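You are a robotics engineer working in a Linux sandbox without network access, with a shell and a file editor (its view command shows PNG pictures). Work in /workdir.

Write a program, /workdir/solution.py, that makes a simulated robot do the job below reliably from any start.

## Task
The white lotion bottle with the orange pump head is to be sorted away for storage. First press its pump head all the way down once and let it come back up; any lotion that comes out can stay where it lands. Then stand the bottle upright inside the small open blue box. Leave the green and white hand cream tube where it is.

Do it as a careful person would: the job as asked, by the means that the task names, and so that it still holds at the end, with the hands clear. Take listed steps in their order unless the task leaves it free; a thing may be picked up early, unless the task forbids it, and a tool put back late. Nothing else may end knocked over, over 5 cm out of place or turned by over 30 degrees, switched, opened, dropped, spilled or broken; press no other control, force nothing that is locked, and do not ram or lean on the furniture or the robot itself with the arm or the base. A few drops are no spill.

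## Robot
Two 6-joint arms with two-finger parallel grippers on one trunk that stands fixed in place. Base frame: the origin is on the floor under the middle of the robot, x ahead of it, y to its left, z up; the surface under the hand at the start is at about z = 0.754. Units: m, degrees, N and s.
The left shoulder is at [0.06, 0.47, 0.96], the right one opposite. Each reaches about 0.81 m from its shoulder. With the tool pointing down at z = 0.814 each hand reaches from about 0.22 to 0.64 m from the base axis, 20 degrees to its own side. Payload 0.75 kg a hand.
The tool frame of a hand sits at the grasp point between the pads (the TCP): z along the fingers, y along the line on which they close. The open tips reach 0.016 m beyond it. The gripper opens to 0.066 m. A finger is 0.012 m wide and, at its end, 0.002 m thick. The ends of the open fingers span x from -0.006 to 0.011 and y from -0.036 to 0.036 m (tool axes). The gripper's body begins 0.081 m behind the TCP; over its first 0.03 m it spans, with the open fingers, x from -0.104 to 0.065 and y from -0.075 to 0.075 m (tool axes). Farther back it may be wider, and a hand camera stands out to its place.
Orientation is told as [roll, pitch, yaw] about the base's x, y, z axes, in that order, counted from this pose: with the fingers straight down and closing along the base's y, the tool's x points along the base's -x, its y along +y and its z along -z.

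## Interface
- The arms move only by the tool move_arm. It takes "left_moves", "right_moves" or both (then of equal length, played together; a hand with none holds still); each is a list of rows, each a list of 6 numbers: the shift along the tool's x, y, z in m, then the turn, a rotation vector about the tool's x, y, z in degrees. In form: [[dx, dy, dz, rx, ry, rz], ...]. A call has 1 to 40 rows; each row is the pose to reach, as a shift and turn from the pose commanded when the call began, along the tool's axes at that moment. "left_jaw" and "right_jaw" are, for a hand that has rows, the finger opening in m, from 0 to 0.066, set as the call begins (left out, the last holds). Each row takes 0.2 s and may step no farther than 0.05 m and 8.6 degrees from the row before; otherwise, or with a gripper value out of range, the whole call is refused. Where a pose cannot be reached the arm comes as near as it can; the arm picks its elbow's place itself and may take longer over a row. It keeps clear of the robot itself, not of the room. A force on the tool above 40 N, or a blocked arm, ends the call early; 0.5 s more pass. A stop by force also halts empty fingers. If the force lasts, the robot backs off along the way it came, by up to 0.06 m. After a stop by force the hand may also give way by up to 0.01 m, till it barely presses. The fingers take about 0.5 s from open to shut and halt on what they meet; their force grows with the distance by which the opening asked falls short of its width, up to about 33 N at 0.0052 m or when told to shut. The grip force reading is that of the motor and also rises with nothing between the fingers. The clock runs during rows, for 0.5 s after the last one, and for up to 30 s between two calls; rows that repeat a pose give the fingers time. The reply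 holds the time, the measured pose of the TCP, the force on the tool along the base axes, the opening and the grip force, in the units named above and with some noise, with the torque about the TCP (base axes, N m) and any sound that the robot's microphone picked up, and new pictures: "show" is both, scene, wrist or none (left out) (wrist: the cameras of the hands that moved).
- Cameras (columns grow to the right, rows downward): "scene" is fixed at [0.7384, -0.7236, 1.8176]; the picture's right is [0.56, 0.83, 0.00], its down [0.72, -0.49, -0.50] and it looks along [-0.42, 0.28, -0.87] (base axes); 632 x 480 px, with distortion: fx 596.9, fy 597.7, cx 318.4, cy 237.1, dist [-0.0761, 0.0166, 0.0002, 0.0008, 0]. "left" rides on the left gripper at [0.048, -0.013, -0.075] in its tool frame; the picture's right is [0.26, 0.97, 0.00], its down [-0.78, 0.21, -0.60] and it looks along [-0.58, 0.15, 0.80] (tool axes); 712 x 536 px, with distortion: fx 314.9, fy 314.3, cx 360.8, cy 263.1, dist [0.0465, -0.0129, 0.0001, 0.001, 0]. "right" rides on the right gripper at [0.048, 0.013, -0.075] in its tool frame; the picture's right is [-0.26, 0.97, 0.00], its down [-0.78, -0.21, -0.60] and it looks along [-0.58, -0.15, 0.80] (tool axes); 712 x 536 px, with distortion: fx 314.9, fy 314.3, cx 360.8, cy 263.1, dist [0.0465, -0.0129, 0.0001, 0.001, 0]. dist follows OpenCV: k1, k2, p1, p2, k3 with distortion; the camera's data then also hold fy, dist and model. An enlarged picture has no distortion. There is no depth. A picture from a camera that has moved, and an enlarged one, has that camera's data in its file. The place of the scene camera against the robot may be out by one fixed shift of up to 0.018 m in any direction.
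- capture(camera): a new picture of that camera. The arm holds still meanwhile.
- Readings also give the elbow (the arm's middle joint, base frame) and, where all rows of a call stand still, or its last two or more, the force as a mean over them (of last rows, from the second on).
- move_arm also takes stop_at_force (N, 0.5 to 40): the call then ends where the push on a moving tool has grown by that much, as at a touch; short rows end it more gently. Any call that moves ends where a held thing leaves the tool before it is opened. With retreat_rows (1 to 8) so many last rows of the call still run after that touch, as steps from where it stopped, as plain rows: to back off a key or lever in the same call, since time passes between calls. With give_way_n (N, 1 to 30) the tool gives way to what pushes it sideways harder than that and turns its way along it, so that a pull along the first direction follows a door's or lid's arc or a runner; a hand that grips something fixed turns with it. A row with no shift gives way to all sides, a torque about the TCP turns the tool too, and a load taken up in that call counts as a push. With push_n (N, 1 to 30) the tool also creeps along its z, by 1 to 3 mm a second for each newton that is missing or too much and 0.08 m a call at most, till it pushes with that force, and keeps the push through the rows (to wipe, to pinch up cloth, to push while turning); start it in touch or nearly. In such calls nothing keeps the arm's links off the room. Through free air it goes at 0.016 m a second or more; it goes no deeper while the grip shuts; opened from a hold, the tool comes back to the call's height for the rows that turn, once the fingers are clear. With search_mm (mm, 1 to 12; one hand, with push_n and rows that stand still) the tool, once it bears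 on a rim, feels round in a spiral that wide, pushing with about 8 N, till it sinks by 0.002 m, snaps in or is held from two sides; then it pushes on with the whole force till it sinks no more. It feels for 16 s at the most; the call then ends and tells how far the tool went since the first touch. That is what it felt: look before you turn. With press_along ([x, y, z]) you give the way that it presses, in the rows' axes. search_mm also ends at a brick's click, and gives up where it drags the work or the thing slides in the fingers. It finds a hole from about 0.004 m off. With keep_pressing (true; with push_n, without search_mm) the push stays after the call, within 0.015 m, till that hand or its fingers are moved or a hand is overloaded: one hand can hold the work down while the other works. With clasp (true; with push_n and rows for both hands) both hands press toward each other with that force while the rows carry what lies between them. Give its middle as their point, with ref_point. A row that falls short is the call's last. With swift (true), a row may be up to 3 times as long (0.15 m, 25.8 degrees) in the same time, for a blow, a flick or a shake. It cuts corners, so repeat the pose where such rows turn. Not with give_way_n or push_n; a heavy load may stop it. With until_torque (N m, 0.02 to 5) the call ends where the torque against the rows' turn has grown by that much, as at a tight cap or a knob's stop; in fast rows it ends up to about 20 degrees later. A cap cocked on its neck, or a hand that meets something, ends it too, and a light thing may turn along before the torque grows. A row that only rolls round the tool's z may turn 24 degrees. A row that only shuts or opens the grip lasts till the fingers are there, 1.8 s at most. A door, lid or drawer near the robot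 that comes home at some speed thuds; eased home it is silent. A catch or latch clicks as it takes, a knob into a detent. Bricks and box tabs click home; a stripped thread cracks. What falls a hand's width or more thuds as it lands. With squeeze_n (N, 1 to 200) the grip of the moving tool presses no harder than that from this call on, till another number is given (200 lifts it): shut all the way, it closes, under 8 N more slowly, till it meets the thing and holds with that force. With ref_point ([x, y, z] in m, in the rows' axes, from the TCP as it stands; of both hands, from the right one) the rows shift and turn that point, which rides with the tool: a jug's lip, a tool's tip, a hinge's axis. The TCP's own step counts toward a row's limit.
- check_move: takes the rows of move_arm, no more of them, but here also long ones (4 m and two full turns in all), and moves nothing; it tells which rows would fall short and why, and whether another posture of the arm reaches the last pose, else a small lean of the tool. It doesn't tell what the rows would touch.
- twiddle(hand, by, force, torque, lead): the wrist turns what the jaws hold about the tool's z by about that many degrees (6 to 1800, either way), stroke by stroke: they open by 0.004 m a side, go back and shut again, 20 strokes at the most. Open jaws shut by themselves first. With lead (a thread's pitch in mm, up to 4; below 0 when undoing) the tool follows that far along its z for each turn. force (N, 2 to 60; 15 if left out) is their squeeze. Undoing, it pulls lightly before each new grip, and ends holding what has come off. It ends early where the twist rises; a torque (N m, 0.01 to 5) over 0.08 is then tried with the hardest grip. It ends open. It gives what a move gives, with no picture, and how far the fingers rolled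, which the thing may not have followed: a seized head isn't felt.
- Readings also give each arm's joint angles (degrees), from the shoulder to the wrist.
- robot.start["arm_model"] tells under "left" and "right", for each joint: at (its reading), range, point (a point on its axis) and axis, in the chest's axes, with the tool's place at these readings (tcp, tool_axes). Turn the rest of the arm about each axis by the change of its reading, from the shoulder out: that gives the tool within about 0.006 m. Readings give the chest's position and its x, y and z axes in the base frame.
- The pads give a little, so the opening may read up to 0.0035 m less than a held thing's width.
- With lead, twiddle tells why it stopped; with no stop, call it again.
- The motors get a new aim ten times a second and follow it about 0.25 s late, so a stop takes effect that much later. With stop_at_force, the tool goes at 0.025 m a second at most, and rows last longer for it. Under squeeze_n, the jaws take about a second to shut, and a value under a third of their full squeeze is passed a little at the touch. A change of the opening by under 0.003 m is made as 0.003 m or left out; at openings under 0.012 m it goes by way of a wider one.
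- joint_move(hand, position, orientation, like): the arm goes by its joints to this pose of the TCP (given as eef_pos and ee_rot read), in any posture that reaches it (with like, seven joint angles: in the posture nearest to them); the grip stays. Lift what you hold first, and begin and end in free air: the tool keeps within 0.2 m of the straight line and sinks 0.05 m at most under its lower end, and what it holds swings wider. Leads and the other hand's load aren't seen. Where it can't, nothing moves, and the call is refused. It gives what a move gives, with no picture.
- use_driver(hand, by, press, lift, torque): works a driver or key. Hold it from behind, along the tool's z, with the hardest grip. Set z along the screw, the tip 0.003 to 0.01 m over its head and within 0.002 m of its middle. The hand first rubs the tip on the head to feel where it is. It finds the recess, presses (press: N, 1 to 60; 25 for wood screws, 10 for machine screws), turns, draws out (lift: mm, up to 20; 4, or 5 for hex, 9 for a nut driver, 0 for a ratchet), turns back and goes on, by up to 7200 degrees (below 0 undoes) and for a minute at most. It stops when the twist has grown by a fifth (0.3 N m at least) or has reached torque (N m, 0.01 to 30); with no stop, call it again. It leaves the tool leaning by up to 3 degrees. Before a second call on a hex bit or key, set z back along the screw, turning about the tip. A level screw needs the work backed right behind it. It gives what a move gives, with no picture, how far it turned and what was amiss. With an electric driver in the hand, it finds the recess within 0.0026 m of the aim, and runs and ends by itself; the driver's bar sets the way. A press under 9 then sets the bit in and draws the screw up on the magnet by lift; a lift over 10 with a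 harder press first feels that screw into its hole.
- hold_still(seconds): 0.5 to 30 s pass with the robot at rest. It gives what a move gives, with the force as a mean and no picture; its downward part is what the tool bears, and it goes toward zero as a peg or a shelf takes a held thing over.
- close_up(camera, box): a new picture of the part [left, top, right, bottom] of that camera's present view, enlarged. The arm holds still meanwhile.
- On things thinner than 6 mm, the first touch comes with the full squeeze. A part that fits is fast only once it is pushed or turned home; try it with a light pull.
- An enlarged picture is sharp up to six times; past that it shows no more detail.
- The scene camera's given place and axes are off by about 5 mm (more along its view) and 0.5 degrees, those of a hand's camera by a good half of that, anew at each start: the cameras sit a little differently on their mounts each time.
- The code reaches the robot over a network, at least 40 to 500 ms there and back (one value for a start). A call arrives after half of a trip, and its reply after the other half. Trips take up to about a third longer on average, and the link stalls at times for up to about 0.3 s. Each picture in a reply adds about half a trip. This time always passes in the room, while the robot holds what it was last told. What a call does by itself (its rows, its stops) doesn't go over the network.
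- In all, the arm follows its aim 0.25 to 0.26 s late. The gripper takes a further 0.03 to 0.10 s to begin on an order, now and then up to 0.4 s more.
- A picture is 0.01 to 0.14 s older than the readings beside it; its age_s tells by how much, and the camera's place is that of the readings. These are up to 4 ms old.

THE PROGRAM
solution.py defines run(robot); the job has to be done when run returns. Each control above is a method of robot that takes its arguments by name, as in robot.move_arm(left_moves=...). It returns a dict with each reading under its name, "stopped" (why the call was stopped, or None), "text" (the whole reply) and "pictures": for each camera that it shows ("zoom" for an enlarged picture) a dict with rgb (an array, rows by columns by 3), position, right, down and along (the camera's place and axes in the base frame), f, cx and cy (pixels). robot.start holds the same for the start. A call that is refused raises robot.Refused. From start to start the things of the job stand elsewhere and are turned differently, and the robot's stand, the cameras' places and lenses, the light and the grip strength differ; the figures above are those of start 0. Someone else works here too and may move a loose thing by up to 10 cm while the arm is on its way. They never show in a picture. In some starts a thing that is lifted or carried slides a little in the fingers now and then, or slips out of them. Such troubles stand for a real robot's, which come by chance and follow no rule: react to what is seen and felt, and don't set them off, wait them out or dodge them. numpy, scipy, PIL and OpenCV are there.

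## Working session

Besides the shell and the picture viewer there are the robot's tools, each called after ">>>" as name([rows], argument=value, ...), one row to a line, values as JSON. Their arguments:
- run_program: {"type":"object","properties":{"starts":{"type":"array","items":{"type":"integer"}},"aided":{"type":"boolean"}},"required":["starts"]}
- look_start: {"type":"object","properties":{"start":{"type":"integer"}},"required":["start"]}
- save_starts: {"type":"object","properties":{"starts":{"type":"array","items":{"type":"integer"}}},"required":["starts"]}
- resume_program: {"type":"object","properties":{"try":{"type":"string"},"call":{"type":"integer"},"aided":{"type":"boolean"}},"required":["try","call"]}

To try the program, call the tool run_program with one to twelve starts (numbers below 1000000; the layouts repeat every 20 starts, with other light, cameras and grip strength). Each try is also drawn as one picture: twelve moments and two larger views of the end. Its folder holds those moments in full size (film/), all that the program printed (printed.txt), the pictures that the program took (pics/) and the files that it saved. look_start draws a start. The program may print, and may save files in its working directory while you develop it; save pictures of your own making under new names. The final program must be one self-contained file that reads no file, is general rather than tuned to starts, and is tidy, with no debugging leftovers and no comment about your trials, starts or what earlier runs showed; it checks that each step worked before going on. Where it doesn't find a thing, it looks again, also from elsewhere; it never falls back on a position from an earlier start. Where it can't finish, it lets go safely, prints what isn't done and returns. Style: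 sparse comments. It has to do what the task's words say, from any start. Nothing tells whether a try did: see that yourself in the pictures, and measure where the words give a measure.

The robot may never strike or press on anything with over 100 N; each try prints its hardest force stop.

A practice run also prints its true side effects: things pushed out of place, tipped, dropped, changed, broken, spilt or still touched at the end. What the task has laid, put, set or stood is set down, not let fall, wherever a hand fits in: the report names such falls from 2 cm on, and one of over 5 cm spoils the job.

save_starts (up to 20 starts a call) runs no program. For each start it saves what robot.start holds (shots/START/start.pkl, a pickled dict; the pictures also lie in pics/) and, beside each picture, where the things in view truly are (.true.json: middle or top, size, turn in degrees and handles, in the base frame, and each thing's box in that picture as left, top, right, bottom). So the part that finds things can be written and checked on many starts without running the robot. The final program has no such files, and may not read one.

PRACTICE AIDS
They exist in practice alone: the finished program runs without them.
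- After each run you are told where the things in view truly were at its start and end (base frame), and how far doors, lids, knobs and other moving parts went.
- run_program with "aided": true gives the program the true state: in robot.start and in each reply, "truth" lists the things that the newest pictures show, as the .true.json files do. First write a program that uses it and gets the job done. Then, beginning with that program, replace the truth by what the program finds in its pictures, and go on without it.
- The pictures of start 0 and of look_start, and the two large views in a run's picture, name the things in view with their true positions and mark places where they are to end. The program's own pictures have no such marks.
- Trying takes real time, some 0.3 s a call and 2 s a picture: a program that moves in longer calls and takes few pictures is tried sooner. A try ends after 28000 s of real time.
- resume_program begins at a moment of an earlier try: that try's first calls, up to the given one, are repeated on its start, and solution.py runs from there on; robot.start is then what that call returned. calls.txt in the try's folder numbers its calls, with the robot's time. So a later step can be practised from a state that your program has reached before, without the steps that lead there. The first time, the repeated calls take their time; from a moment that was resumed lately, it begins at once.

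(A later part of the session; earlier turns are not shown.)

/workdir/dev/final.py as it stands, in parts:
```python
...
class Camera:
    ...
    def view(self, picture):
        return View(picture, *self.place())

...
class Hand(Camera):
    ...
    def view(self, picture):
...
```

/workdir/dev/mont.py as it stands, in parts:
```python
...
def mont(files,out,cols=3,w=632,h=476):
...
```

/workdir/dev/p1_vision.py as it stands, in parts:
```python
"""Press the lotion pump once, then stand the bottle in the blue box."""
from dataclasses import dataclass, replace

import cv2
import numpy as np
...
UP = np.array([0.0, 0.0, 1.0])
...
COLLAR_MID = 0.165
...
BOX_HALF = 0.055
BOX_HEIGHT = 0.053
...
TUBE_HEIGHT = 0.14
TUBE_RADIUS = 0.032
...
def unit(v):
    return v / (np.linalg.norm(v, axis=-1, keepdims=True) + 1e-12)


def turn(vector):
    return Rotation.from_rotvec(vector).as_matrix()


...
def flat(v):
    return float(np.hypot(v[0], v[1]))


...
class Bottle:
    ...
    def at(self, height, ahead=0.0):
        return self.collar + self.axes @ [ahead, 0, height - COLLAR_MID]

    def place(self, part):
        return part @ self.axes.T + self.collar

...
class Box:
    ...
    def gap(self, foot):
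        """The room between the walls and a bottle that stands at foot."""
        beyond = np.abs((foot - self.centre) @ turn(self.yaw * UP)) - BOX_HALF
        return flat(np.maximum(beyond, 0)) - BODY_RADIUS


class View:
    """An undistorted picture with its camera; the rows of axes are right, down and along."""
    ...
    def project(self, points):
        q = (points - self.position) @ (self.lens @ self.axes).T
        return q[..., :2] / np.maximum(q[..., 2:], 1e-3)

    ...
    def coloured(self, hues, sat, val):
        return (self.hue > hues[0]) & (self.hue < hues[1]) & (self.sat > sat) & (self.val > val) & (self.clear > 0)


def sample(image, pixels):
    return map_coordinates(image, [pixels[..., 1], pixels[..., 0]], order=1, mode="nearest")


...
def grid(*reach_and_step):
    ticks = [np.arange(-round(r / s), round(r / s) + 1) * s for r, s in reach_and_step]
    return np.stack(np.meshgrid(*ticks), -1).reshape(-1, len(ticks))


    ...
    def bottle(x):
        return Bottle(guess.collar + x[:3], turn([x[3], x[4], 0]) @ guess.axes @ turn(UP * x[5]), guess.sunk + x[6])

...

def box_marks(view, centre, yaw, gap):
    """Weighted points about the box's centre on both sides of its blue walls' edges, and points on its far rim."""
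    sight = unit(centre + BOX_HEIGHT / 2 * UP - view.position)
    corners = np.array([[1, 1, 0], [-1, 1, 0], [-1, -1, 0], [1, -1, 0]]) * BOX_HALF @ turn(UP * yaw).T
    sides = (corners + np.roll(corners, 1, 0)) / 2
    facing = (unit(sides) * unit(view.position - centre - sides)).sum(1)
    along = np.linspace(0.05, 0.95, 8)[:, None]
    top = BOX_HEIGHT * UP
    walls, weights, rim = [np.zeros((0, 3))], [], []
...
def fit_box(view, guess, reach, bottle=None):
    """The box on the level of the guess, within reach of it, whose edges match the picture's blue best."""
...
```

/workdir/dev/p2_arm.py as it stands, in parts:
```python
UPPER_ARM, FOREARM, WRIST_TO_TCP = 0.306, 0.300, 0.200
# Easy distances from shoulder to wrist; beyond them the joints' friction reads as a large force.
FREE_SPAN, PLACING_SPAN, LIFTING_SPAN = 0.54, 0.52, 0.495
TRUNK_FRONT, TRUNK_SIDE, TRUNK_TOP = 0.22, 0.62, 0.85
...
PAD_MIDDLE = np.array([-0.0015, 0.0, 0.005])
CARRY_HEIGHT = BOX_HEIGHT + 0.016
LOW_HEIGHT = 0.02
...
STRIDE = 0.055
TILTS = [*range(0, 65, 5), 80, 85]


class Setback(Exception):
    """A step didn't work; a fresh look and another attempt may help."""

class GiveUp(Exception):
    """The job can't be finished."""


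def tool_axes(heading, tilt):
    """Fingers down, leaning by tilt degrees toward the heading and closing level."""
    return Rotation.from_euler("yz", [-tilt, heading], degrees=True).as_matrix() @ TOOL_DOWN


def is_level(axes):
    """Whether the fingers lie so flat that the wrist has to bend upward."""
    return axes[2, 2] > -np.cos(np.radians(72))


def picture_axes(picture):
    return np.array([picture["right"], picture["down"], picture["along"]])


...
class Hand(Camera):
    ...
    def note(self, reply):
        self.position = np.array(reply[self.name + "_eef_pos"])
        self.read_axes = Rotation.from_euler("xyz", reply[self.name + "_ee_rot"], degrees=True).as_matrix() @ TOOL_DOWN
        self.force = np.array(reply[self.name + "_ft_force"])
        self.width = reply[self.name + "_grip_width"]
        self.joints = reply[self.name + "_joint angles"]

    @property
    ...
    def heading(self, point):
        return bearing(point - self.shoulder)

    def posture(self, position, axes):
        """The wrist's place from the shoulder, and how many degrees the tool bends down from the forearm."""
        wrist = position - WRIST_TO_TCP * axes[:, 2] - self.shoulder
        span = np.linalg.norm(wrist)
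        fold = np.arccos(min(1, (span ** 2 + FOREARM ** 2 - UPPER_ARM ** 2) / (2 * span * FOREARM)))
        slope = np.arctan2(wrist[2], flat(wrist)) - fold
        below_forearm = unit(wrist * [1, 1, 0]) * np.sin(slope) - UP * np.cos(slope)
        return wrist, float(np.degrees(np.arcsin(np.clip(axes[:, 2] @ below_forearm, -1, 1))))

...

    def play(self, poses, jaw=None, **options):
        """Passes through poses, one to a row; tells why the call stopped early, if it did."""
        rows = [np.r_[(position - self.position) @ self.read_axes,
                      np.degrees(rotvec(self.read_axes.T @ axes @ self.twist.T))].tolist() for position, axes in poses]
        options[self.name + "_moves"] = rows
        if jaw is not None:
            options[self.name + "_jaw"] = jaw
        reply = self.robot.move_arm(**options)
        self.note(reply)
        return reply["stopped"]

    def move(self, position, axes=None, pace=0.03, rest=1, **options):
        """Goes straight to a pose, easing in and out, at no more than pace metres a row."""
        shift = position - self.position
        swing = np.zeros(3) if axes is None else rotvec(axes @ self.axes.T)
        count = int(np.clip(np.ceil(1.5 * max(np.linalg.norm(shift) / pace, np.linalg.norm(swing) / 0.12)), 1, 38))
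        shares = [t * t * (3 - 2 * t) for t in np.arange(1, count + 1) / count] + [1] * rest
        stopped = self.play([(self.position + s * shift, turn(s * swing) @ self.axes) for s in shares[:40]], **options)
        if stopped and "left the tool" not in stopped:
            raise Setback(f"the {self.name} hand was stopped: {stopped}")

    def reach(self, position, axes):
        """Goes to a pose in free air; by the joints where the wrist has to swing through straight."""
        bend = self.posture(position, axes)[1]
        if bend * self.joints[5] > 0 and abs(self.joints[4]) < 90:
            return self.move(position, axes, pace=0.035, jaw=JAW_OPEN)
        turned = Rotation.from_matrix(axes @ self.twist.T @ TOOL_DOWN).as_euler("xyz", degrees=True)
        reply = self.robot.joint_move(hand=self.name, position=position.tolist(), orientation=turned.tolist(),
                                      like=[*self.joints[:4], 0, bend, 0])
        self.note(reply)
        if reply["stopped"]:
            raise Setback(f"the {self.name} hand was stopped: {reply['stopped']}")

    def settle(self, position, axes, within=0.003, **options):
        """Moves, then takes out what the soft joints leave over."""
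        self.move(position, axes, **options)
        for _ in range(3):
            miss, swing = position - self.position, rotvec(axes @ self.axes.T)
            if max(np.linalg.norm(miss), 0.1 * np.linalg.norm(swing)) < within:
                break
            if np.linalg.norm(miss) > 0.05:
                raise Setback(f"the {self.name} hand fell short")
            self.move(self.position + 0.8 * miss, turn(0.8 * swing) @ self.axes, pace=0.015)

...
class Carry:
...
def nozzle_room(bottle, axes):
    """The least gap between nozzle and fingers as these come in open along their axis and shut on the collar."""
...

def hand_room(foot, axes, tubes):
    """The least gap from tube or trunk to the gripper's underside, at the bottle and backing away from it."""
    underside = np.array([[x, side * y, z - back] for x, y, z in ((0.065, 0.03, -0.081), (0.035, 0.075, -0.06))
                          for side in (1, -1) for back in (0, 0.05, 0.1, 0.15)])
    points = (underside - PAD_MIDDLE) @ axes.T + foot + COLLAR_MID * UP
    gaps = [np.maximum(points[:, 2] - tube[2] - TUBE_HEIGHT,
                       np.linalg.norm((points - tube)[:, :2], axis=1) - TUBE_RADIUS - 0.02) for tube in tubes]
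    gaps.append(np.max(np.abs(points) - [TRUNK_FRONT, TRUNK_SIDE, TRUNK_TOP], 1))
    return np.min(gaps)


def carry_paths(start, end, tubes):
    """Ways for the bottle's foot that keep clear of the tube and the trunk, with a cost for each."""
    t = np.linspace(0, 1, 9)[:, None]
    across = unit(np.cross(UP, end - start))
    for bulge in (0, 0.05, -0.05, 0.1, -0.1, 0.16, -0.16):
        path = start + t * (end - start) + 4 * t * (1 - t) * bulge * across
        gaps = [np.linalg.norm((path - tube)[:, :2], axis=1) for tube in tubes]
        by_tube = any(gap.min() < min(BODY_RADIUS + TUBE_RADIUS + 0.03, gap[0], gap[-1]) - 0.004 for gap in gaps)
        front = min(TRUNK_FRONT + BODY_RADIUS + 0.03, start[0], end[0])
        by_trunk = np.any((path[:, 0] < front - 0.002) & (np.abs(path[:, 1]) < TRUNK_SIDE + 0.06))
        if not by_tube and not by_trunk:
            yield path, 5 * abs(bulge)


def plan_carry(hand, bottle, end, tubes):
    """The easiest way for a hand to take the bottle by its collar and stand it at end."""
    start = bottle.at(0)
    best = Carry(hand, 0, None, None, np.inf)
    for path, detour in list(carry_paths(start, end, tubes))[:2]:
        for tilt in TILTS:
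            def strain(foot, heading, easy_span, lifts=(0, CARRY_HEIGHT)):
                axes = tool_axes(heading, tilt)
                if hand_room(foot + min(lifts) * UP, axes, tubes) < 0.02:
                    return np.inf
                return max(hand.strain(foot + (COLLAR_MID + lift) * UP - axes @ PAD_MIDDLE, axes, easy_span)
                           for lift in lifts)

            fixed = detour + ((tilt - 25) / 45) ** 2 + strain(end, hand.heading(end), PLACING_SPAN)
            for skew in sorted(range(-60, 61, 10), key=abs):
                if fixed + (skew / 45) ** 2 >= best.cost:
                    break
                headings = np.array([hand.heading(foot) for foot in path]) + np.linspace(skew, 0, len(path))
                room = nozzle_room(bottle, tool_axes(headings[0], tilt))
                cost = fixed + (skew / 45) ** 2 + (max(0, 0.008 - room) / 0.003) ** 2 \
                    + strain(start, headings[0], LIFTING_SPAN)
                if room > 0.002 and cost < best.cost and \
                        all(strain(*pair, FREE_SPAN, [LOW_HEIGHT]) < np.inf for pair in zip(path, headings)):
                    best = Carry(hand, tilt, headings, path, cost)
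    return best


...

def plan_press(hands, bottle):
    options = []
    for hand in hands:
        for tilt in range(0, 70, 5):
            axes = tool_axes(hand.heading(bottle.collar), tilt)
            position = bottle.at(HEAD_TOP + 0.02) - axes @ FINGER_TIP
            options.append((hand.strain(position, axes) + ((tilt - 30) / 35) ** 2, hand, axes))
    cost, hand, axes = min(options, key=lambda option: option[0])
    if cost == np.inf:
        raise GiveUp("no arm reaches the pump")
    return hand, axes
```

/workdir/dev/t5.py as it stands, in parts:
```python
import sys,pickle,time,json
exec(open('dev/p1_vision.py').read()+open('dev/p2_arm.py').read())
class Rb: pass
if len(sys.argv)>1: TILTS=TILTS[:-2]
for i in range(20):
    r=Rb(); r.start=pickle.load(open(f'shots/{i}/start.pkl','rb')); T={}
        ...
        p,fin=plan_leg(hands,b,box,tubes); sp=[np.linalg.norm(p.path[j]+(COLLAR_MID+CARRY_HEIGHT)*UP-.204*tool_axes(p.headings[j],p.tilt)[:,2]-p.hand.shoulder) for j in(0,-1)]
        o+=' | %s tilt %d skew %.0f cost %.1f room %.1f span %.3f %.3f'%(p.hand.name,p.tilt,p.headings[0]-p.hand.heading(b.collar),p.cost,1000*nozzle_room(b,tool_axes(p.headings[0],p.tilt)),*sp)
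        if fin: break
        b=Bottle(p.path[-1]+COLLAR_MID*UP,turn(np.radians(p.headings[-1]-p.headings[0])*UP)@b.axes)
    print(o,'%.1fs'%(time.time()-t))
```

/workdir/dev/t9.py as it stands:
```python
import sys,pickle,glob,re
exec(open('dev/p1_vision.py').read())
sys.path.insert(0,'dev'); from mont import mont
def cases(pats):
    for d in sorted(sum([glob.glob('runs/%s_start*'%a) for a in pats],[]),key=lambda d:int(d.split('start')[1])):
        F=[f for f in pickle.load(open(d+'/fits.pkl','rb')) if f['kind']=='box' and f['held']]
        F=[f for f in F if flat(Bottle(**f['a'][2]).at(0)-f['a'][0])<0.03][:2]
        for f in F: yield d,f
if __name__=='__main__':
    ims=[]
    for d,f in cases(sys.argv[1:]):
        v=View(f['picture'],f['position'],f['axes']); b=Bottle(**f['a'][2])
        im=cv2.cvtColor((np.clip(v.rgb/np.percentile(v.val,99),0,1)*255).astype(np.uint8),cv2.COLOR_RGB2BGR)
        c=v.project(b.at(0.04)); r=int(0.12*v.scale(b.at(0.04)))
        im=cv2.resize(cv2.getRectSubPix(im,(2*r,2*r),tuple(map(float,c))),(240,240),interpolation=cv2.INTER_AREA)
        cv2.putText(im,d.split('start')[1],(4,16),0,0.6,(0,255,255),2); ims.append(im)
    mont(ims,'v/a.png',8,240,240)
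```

View /workdir/v/a.png

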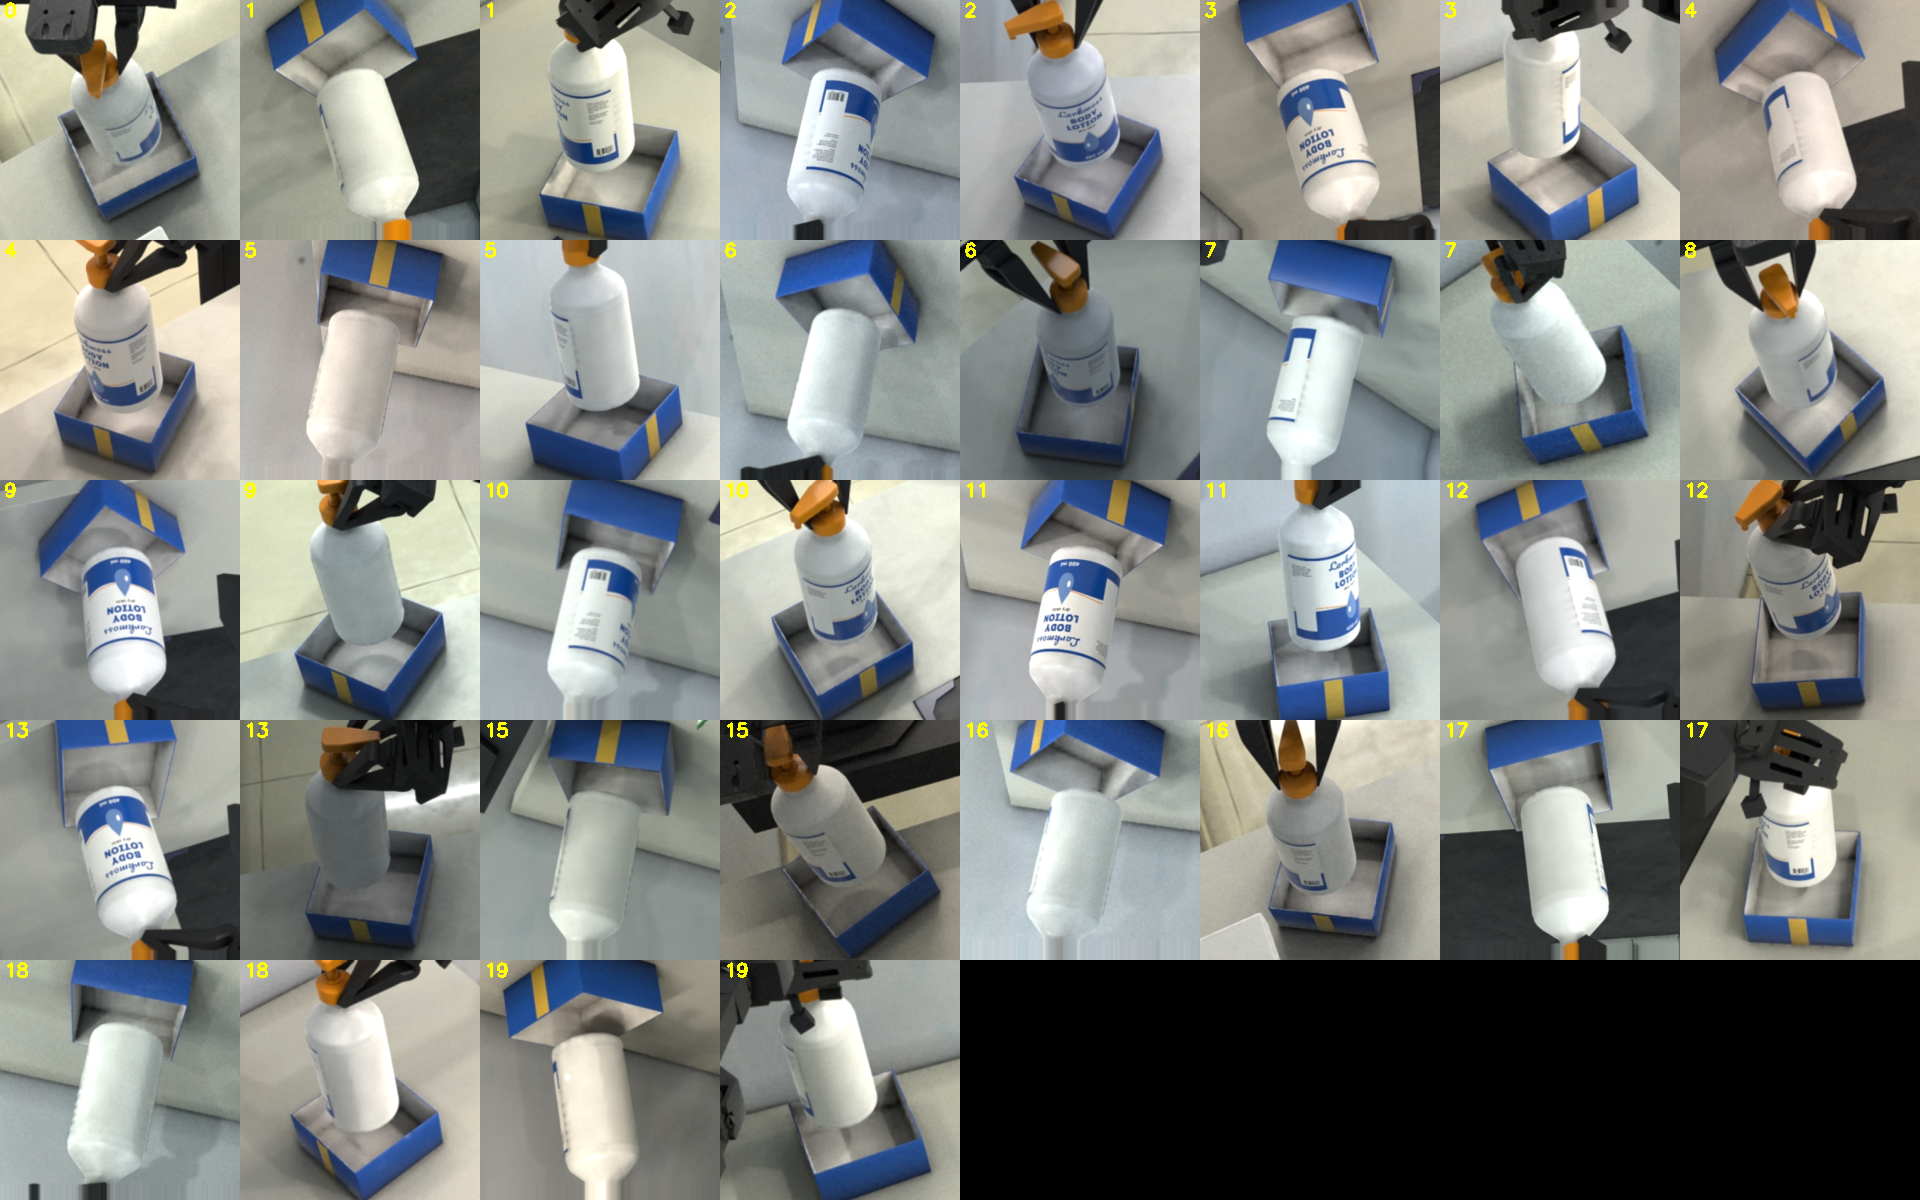

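```bash
cd /workdir && python3 - <<'E'
s=open('dev/p1_vision.py').read()
s=s.replace('''def box_marks(''','''def edge_field(view, blur):
    """Edges away from blue print as complex numbers: the size is near 1 on any clear edge, the angle twice its own."""
    red, green, blue = cv2.split(np.log(cv2.GaussianBlur(view.rgb, (0, 0), blur) + 0.03))
    slopes = [np.gradient(channel) for channel in (green, 1.5 * (blue - red))]
    field = sum((across + 1j * down) ** 2 for down, across in slopes)
    window = np.ones((2 * int(1.5 * blur) + 1,) * 2)
    usable = cv2.erode(view.clear * ~view.coloured((200, 240), 0.35, 0.03), window, iterations=2)
    return field * usable / (cv2.dilate(np.abs(field), window) + 6 * np.median(np.abs(field)) + 1e-9)


def fit_body(view, guess):
    """The guess, shifted and rolled till the sides and the foot of its body lie on the picture's edges."""
    foot = guess.at(0)
    scale, origin = view.scale(foot), view.project(foot) @ [1, 1j]
    corners = view.project(guess.place(BODY))
    order = cv2.convexHull(corners.astype(np.float32), returnPoints=False)[:, 0]
    corners = corners @ [1, 1j] - origin
    points, directions = [], []
    for a, b in zip(order, np.roll(order, 1)):
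        if min(BODY[a, 2], BODY[b, 2]) < 0.01 - COLLAR_MID:
            edge = corners[b] - corners[a]
            count = int(np.ceil(abs(edge) / (0.008 * scale)))
            points += list(corners[a] + edge * (np.arange(count) + 0.5) / count)
            directions += [-np.conj(edge) / edge] * count
    field = edge_field(view, max(1.0, 0.001 * scale))
    shift, warp, quality = 0j, 1 + 0j, 0.0
    for reach, step, swing, twist, zoom in ((0.028, 0.002, 8, 2, 0.04), (0.003, 0.0005, 1.5, 0.5, 0.015)):
        soft = cv2.GaussianBlur(np.dstack([field.real, field.imag]), (0, 0), 0.6 * step * scale) @ [1, 1j]
        shifts = shift + grid((reach, step), (reach, step)) @ [scale, 1j * scale]
        found = []
        for roll, grow in grid((swing, twist), (2 * zoom, zoom)):
            trial = warp * np.exp(grow + 1j * np.radians(roll))
            pixels = origin + shifts[:, None] + trial * np.array(points)
            score = (sample(soft, np.dstack([pixels.real, pixels.imag])) * directions).real.mean(1)
            found.append((score.max(), shifts[score.argmax()], trial))
        quality, shift, warp = max(found, key=lambda option: option[0])
    ray = view.ray([(origin + shift).real, (origin + shift).imag])
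    axes = turn(np.angle(warp) * ray) @ guess.axes
    foot = view.position + ray * np.linalg.norm(foot - view.position)
    return Bottle(foot + COLLAR_MID * axes[:, 2], axes, quality=float(quality))


def box_marks(''',1)
open('dev/p1_vision.py','w').write(s)
E
cat > dev/t10.py <<'E'
import sys,time; sys.path.insert(0,'dev')
from t9 import *
np.set_printoptions(precision=1,suppress=True,linewidth=200)
ims=[]; R={}
for d,f in cases(sys.argv[1:]):
    v=View(f['picture'],f['position'].copy(),f['axes']); v.clear=np.unpackbits(f['clear'])[:v.clear.size].reshape(v.clear.shape); b=Bottle(**f['a'][2])
    T=f['truth']
    if ' pump' not in T or 'ottle' not in T: true=np.full(3,np.nan)
    else:
        top = np.array(T[' pump']['handles'][0]); mid = np.array(T['ottle']['centre']); ax=unit(-np.array(T[' pump']['axis'])+unit(top-mid))
        true=np.array(T['d box']['top'])-[0,0,.004]-((mid + ax * 0.0765 + top + ax * (- 0.04)) / 2-ax*COLLAR_MID)
    t=time.time(); s=fit_body(v,b); t=time.time()-t
    im=cv2.cvtColor((np.clip(v.rgb/np.percentile(v.val,99),0,1)*255).astype(np.uint8),cv2.COLOR_RGB2BGR)
    def hull(p,c): cv2.polylines(im,[cv2.convexHull(v.project(p).round().astype(np.int32))],True,c,1)
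    hull(s.place(BODY),(0,0,255))
    v.position+=b.at(0)-s.at(0); s.collar+=b.at(0)-s.at(0)
    r=fit_box(v,f['a'][0],0.06,s); c=np.array([[1,1,0],[-1,1,0],[-1,-1,0],[1,-1,0]])*BOX_HALF@turn(UP*r.yaw).T+r.centre; hull(c+BOX_HEIGHT*UP,(0,255,0))
    sight=b.at(0)-v.position
    R.setdefault(d,[]).append((s.quality,r.quality,(r.centre-b.at(0)-true)*1000,sight[:2]/sight[2],t))
    c=v.project(b.at(0.03)); r=int(0.12*v.scale(b.at(0.04)))
    im=cv2.resize(cv2.getRectSubPix(im,(2*r,2*r),tuple(map(float,c))),(240,240),interpolation=cv2.INTER_AREA)
    cv2.putText(im,d.split('start')[1],(4,16),0,0.6,(0,255,255),2); ims.append(im)
mont(ims,'v/a.png',8,240,240)
for d,L in R.items():
    A=np.vstack([np.c_[np.eye(2),l[3]] for l in L]+[[0,0,.3]]); y=np.r_[np.concatenate([l[2][:2] for l in L]),0]
    print(d.split('start')[1],*['q%.2f %.2f %s |'%(l[0],l[1],l[2][:2]) for l in L],'fused',np.linalg.pinv(A)@y,'dz %.1f'%L[0][2][2],'%.1fs'%L[0][4])
E
python3 dev/t10.py 010 012 013
```

```text
0 q0.62 0.59 [-0.4 -0.3] | fused [-0.4 -0.3  0. ] dz 0.4 0.1s
1 q0.65 0.62 [-5.9 -3.2] | q0.65 0.54 [0.5 5.6] | fused [0.1 1.4 4.9] dz 4.1 0.1s
2 q0.57 0.65 [-2.2  2.4] | q0.54 0.54 [0.4 0.8] | fused [-0.3 -0.1  1.7] dz 1.7 0.1s
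3 q0.56 0.38 [-15.9  -8.6] | q0.62 0.46 [-2.1 14.2] | fused [-0.5  1.9 11.1] dz 15.0 0.1s
4 q0.65 0.45 [0.9 0.3] | q0.54 0.51 [ 3.3 -0.5] | fused [2.1 0.1 0.8] dz 0.3 0.1s
5 q0.61 0.68 [ 2.3 -3.2] | q0.54 0.61 [-2.7 -6. ] | fused [-1.5 -0.7 -2.8] dz -2.9 0.1s
6 q0.63 0.55 [-0.3 -0.5] | q0.51 0.59 [-0.9  0.1] | fused [-0.7  0.1 -0.5] dz -0.1 0.1s
7 q0.61 0.59 [-0.2 14. ] | q0.64 0.67 [1.6 0. ] | fused [ 0.6 -1.   3.9] dz 2.4 0.1s
8 q0.57 0.48 [1.4 0.1] | fused [ 1.4  0.1 -0. ] dz 1.5 0.1s
9 q0.63 0.59 [2.5 0.7] | q0.67 0.59 [-2.1 -1.7] | fused [-0.  -0.8 -2.4] dz -3.7 0.1s
10 q0.66 0.72 [ 4.  -3.1] | q0.54 0.52 [-3.  -1.1] | fused [-0.3  0.3 -3.4] dz -4.4 0.1s
11 q0.54 0.65 [315.1  41.8] | q0.56 0.68 [318.3  38.6] | fused [319.6  35.6   3.4] dz 200.0 0.1s
12 q0.67 0.65 [-7.2 -6. ] | q0.58 0.48 [0.2 2. ] | fused [-2.1 -2.1  6. ] dz 5.4 0.1s
13 q0.65 0.54 [-7.6 -4.8] | q0.57 0.46 [5.4 5.2] | fused [1.1 1.3 8.7] dz 10.1 0.1s
15 q0.52 0.57 [0.1 4.9] | q0.67 0.64 [0.5 0.1] | fused [0.3 0.2 1.7] dz 1.4 0.1s
16 q0.48 0.39 [-8.1  6.1] | q0.50 0.50 [1.3 1.9] | fused [-1.  -0.4  4.6] dz 6.2 0.1s
17 q0.76 0.75 [-1.8 -3.3] | q0.64 0.59 [-0.2 -0.5] | fused [ 0.3 -1.   1.9] dz 0.6 0.1s
18 q0.61 0.73 [284.6  -3. ] | q0.66 0.57 [290.2  -5. ] | fused [291.5  -9.1   5.4] dz 203.6 0.1s
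19 q0.73 0.37 [ 2.3 -2.5] | q0.60 0.69 [-0.7 -0.5] | fused [ 1.6 -0.8  0.6] dz 0.3 0.1s
```

View /workdir/v/a.png

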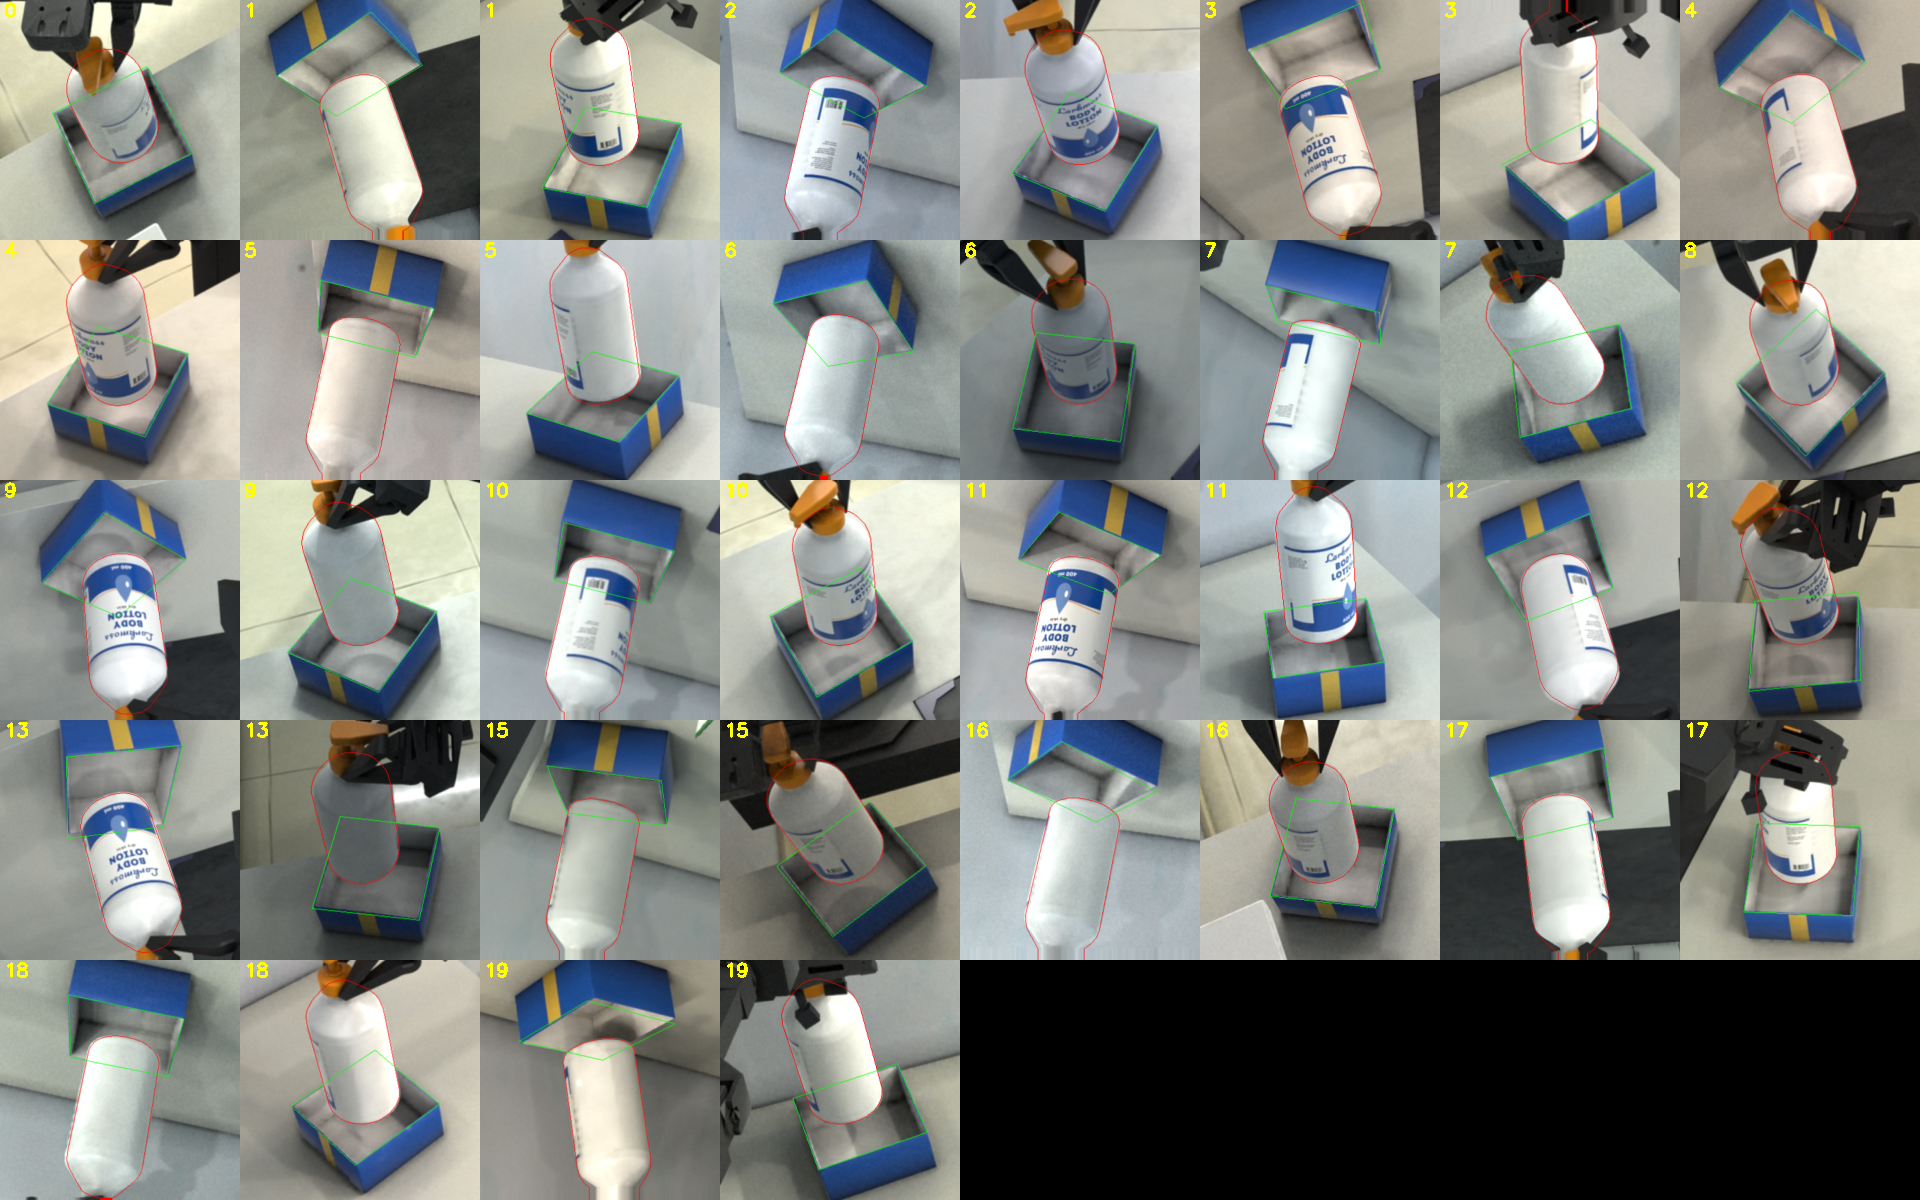

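```bash
cd /workdir && python3 - <<'E'
s=open('dev/p1_vision.py').read()
old=s[s.index("def fit_body"):s.index("def box_marks")]
new='''def body_outline(view, bottle):
    """Complex pixels along the body's sides and foot, the edges' directions there, and which are on the foot."""
    corners = view.project(bottle.place(BODY))
    order = cv2.convexHull(corners.astype(np.float32), returnPoints=False)[:, 0]
    corners, low = corners @ [1, 1j], BODY[:, 2] < 0.01 - COLLAR_MID
    marks = []
    for a, b in zip(order, np.roll(order, 1)):
        if low[a] or low[b]:
            edge = corners[b] - corners[a]
            count = int(np.clip(np.ceil(abs(edge) / (0.008 * view.scale(bottle.collar))), 1, 20))
            marks += [(corners[a] + edge * (k + 0.5) / count, -edge.conjugate() / edge, low[a] and low[b])
                      for k in range(count)]
    return [np.array(column) for column in zip(*marks)]


def fit_body(view, guess):
    """The guess, shifted and rolled till the sides and the foot of its body lie on the picture's edges."""
    foot = guess.at(0)
    scale, origin = view.scale(foot), view.project(foot) @ [1, 1j]
    points, directions, on_foot = body_outline(view, guess)
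    field = edge_field(view, max(1.0, 0.001 * scale))
    place, warp, quality = origin, 1 + 0j, 0.0
    for reach, step, swing, twist, zoom in ((0.028, 0.002, 10, 2, 0.04), (0.003, 0.0005, 1.5, 0.5, 0.015)):
        soft = cv2.GaussianBlur(np.dstack([field.real, field.imag]), (0, 0), 0.6 * step * scale) @ [1, 1j]
        places = place + grid((reach, step), (reach, step)) @ [scale, 1j * scale]
        found = []
        for roll, grow in grid((swing, twist), (2 * zoom, zoom)):
            trial = warp * np.exp(grow + 1j * np.radians(roll))
            pixels = places[:, None] + trial * (points - origin)
            match = (sample(soft, np.dstack([pixels.real, pixels.imag])) * directions).real
            score = np.sqrt(match[:, on_foot].mean(1).clip(0) * match[:, ~on_foot].mean(1).clip(0))
            found.append((score.max(), places[score.argmax()], trial))
        quality, place, warp = max(found, key=lambda option: option[0])
    ray = view.ray([place.real, place.imag])
    axes = turn(np.angle(warp) * ray) @ guess.axes
    foot = view.position + ray * np.linalg.norm(foot - view.position)
    return Bottle(foot + COLLAR_MID * axes[:, 2], axes, quality=float(quality))


'''
s=s.replace(old,new)
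open('dev/p1_vision.py','w').write(s)

s=open('dev/p2_arm.py').read()
def cut(s,a,b,new): return s[:s.index(a)]+new+s[s.index(b):]
s=cut(s,'def is_level','def picture_axes','')
s=cut(s,'    def reach(self','    def settle(self','')
s=s.replace('''        self.joints = reply[self.name + "_joint angles"]\n''','')
s=s.replace("TILTS = [*range(0, 65, 5), 80, 85]\n","BOX_ROOM = 0.03\n")
s=s.replace("0.54, 0.52, 0.495","0.54, 0.525, 0.495").replace("LIFTING_SPAN","PULLING_SPAN").replace("PLACING_SPAN","PUSHING_SPAN")
s=s.replace('''class GiveUp''','''class Overreach(Setback):
    """The force limit stopped an arm that was stretched far out."""


class GiveUp''',1)
s=cut(s,'    def posture(self','    def play(self','''    def wrist(self, position, axes):
        return position - WRIST_TO_TCP * axes[:, 2] - self.shoulder

    def strain(self, position, axes, easy_span=FREE_SPAN):
        """How awkward a pose is for this arm: about 0 where easy, infinite where it is not to be used."""
        wrist = self.wrist(position, axes)
        span = np.linalg.norm(wrist)
        if span > UPPER_ARM + FOREARM - 0.008 or flat(wrist) < 0.13:
            return np.inf
        fold = np.arccos((span ** 2 + FOREARM ** 2 - UPPER_ARM ** 2) / (2 * span * FOREARM))
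        slope = np.arctan2(wrist[2], flat(wrist)) - fold
        out, up = axes[:2, 2] @ wrist[:2] / flat(wrist), axes[2, 2]
        bend = np.degrees(np.arccos(np.clip(out * np.cos(slope) + up * np.sin(slope), -1, 1)))
        if bend < 7 or out * np.sin(slope) < up * np.cos(slope):
            return np.inf
        return (max(0, span - easy_span) / 0.03) ** 3 + (max(0, 20 - bend) / 10) ** 2 \\
            + (max(0, 0.22 - flat(wrist)) / 0.05) ** 2

''')
s=s.replace('''        if stopped and "left the tool" not in stopped:
            raise Setback(f"the {self.name} hand was stopped: {stopped}")
''','''        if stopped and "force" in stopped and np.linalg.norm(self.wrist(self.position, self.axes)) > PULLING_SPAN:
            raise Overreach(f"the outstretched {self.name} arm met its force limit")
        if stopped and "left the tool" not in stopped:
            raise Setback(f"the {self.name} hand was {stopped}")
''')
s=cut(s,'def hand_room','def carry_paths','''def tube_room(foot, axes, tubes):
    """The least gap between a tube and the underside of the gripper that holds the upright bottle."""
    underside = np.array([[0.065, -0.03, -0.081], [0.065, 0.03, -0.081], [0.035, -0.075, -0.06],
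                          [0.035, 0.075, -0.06], [0.065, 0, -0.12]])
    points = (underside - PAD_MIDDLE) @ axes.T + foot + COLLAR_MID * UP
    return min([np.maximum(points[:, 2] - tube[2] - TUBE_HEIGHT,
                           np.linalg.norm((points - tube)[:, :2], axis=1) - TUBE_RADIUS - 0.02).min()
                for tube in tubes], default=1.0)


''')
s=cut(s,'def plan_carry','def plan_press','''def plan_carry(hand, bottle, end, tubes, bound=np.inf):
    """The easiest way, at a cost under bound, for a hand to take the bottle by its collar and stand it at end."""
    start = bottle.at(0)
    pulls = flat(start - hand.shoulder) > flat(end - hand.shoulder)
    paths = list(carry_paths(start, end, tubes))[:2]

    def effort(foot, tilt, skew, lifts, easy_span):
        axes = tool_axes(hand.heading(foot) + skew, tilt)
        cost = max(hand.strain(foot + (COLLAR_MID + lift) * UP - axes @ PAD_MIDDLE, axes, easy_span) for lift in lifts)
        return cost + (skew / 60) ** 2 if cost < bound and tube_room(foot, axes, tubes) > 0.02 else np.inf

    def grip_effort(tilt, skew):
        cost = effort(start, tilt, skew, (0, CARRY_HEIGHT), PULLING_SPAN)
        if cost >= bound:
            return np.inf
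        room = nozzle_room(bottle, tool_axes(hand.heading(start) + skew, tilt))
        return cost + (max(0, 0.008 - room) / 0.003) ** 2 if room > 0.002 else np.inf

    best = None
    for tilt in sorted(range(0, 75, 5), key=lambda tilt: abs(tilt - 40)):
        ends = [(effort(end, tilt, skew, (0, CARRY_HEIGHT), PULLING_SPAN if pulls else PUSHING_SPAN), skew)
                for skew in range(-40, 41, 20)]
        if min(ends)[0] >= bound:
            continue
        starts = [(grip_effort(tilt, skew), skew) for skew in range(-60, 61, 10)]
        for (start_cost, first), (end_cost, last), (path, detour) in product(sorted(starts), sorted(ends), paths):
            cost = start_cost + end_cost + detour + ((first - last) / 70) ** 2 + ((tilt - 25) / 45) ** 2
            if cost >= bound:
                continue
            skews = np.linspace(first, last, len(path))
            if all(effort(foot, tilt, skew, [LOW_HEIGHT], FREE_SPAN) < np.inf for foot, skew in zip(path, skews)):
                best, bound = Carry(hand, tilt, [hand.heading(foot) for foot in path] + skews, path, cost), cost
    return best


def easiest_carry(hands, bottle, end, tubes, bound=np.inf):
    best = None
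    for hand in sorted(hands, key=lambda hand: flat(end - hand.shoulder)):
        best = plan_carry(hand, bottle, end, tubes, best.cost if best else bound) or best
    return best


def resting_spots(start, box, tubes):
    """Free spots on the strip of table between the bottle and the box, with a cost for each."""
    along = unit(box.centre - start)
    for aside, distance in product((0, 0.045, -0.045), np.arange(0.04, flat(box.centre - start), 0.02)):
        spot = start + distance * along + aside * np.cross(UP, along)
        if box.gap(spot) > BOX_ROOM and all(flat(spot - tube) > 0.11 for tube in tubes):
            yield spot, 2.5 + 20 * abs(aside)


def plan_leg(hands, bottle, box, tubes):
    """The next carry: into the box, or to a spot on the way from where a second grip gets there more easily."""
    best = easiest_carry(hands, bottle, box.centre, tubes)
    least, final = best.cost if best else np.inf, True
    for (spot, extra), hand in product(resting_spots(bottle.at(0), box, tubes), hands):
        first = least > extra and plan_carry(hand, bottle, spot, tubes, least - extra)
        if first:
            yaw = np.radians(first.headings[-1] - first.headings[0])
            moved = Bottle(spot + COLLAR_MID * UP, turn(yaw * UP) @ bottle.axes)
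            second = easiest_carry(hands, moved, box.centre, tubes, least - extra - first.cost)
            if second:
                best, least, final = first, extra + first.cost + second.cost, False
    if best is None:
        raise GiveUp("no arm can bring the bottle to the box")
    return best, final


''')
open('dev/p2_arm.py','w').write(s)
s=open('dev/p1_vision.py').read()
s=s.replace("from dataclasses import dataclass, replace\n","from dataclasses import dataclass, replace\nfrom itertools import product\n")
open('dev/p1_vision.py','w').write(s)
s=open('dev/t5.py').read()
s=s.replace("\nif len(sys.argv)>1: TILTS=TILTS[:-2]","").replace("skew %.0f","skew %.0f %.0f").replace("p.hand.heading(b.collar),","p.hand.heading(b.collar),p.headings[-1]-p.hand.heading(p.path[-1]),").replace("        if fin: break","        if fin: break\n        o+=' @%s'%p.path[-1][:2].round(2)")
open('dev/t5.py','w').write(s)
E
python3 dev/t5.py; python3 dev/t10.py 010 012 013 | cut -c1-100
```

```text
0 press right 30 | right tilt 25 skew 0 0 cost 0.0 room 14.5 span 0.411 0.332 0.0s
1 press left 30 | left tilt 50 skew -20 0 cost 0.7 room 21.1 span 0.404 0.543 0.0s
2 press left 30 | left tilt 40 skew -10 0 cost 0.2 room 21.3 span 0.422 0.536 @[0.5  0.01] | right tilt 55 skew -20 -20 cost 0.8 room 9.2 span 0.511 0.461 0.4s
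3 press left 30 | left tilt 50 skew -20 0 cost 1.7 room 7.5 span 0.409 0.558 0.0s
4 press left 30 | left tilt 60 skew -40 -20 cost 1.3 room 7.3 span 0.409 0.530 0.0s
5 press left 30 | right tilt 65 skew 30 40 cost 4.2 room 4.0 span 0.526 0.467 0.7s
6 press left 30 | left tilt 60 skew -40 -20 cost 1.3 room 16.1 span 0.392 0.539 0.0s
7 press right 30 | right tilt 25 skew 30 20 cost 0.5 room 6.9 span 0.441 0.426 0.0s
8 press right 30 | right tilt 25 skew 0 0 cost 0.0 room 13.5 span 0.494 0.435 0.0s
9 press left 30 | left tilt 50 skew 40 20 cost 1.1 room 7.8 span 0.403 0.542 0.0s
10 press right 30 | right tilt 60 skew -30 -20 cost 1.0 room 8.7 span 0.475 0.490 0.0s
11 press left 35 | left tilt 60 skew -50 -20 cost 4.0 room 7.0 span 0.533 0.548 @[ 0.56 -0.02] | right tilt 55 skew 10 20 cost 1.6 room 12.3 span 0.527 0.487 0.3s
12 press left 30 | left tilt 55 skew -40 0 cost 2.8 room 11.6 span 0.352 0.562 0.3s
13 press left 30 | left tilt 60 skew 30 20 cost 1.1 room 7.5 span 0.451 0.541 0.0s
14 press left 30 | left tilt 45 skew -30 0 cost 0.6 room 7.8 span 0.482 0.533 @[0.54 0.03] | right tilt 60 skew 10 20 cost 2.5 room 7.1 span 0.532 0.496 0.6s
15 press right 30 | right tilt 5 skew 0 0 cost 0.5 room 6.6 span 0.451 0.313 0.0s
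16 press right 35 | right tilt 50 skew -30 -20 cost 1.5 room 5.6 span 0.511 0.505 0.0s
17 press left 30 | left tilt 30 skew 0 0 cost 0.0 room 7.9 span 0.364 0.445 0.0s
18 press left 30 | left tilt 45 skew -30 -20 cost 0.7 room 7.1 span 0.392 0.480 @[0.47 0.06] | right tilt 55 skew 0 0 cost 2.0 room 7.9 span 0.524 0.551 0.6s
19 press left 30 | left tilt 40 skew -30 -20 cost 0.5 room 9.0 span 0.292 0.465 0.0s
0 q0.62 0.59 [-0.4 -0.3] | fused [-0.4 -0.3  0. ] dz 0.4 0.1s
1 q0.65 0.62 [-5.3 -3.2] | q0.66 0.54 [0.5 5.6] | fused [0.3 1.4 4.7] dz 4.1 0.2s
2 q0.59 0.65 [-3.   2.4] | q0.55 0.54 [-0.2  0.2] | fused [-0.9 -0.6  2. ] dz 1.7 0.2s
3 q0.59 0.38 [-16.5  -9. ] | q0.63 0.46 [-2.1 14.2] | fused [-0.6  1.7 11.4] dz 15.0 0.2s
4 q0.64 0.45 [0.9 0.3] | q0.54 0.51 [3.3 0.9] | fused [2.2 0.8 1.2] dz 0.3 0.1s
5 q0.62 0.68 [ 2.3 -3.2] | q0.50 0.61 [ 3.1 -6.6] | fused [ 3.2 -6.2  0.9] dz -2.9 0.2s
6 q0.65 0.55 [-0.3  0.9] | q0.51 0.59 [0.5 0.1] | fused [0.2 0.2 0.6] dz -0.1 0.1s
7 q0.61 0.59 [-0.2 14. ] | q0.63 0.67 [1.6 0. ] | fused [ 0.6 -1.   3.9] dz 2.4 0.2s
8 q0.59 0.48 [1.4 0.1] | fused [ 1.4  0.1 -0. ] dz 1.5 0.1s
9 q0.64 0.60 [2.5 1.5] | q0.69 0.59 [-2.1 -1.7] | fused [-0.1 -0.4 -2.7] dz -3.7 0.1s
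10 q0.65 0.71 [ 4.  -3.7] | q0.56 0.52 [-2.4 -0.5] | fused [-0.   0.4 -3.5] dz -4.4 0.1s
11 q0.56 0.65 [315.7  41.2] | q0.58 0.68 [318.7  39.4] | fused [319.7  36.2   3. ] dz 200.0 0.1s
12 q0.69 0.65 [-7.2 -6. ] | q0.54 0.48 [0.2 2. ] | fused [-2.1 -2.1  6. ] dz 5.4 0.1s
13 q0.69 0.54 [-7.6 -4.8] | q0.58 0.45 [5.4 6. ] | fused [1.2 1.7 9. ] dz 10.1 0.1s
15 q0.53 0.57 [0.1 4.9] | q0.69 0.63 [1.1 0.7] | fused [0.6 0.6 1.6] dz 1.4 0.2s
16 q0.51 0.39 [-8.7  6.7] | q0.56 0.50 [1.3 2.9] | fused [-1.2  0.3  4.7] dz 6.2 0.2s
17 q0.77 0.75 [-1.2 -2.7] | q0.65 0.59 [-0.2 -0.5] | fused [ 0.3 -0.9  1.5] dz 0.6 0.2s
18 q0.61 0.73 [284.6  -3. ] | q0.65 0.56 [290.8  -5.6] | fused [292.3 -10.    6.1] dz 203.6 0.2s
19 q0.73 0.37 [ 2.3 -2.5] | q0.59 0.69 [-1.3 -0.5] | fused [ 1.2 -0.9  0.6] dz 0.3 0.2s
```

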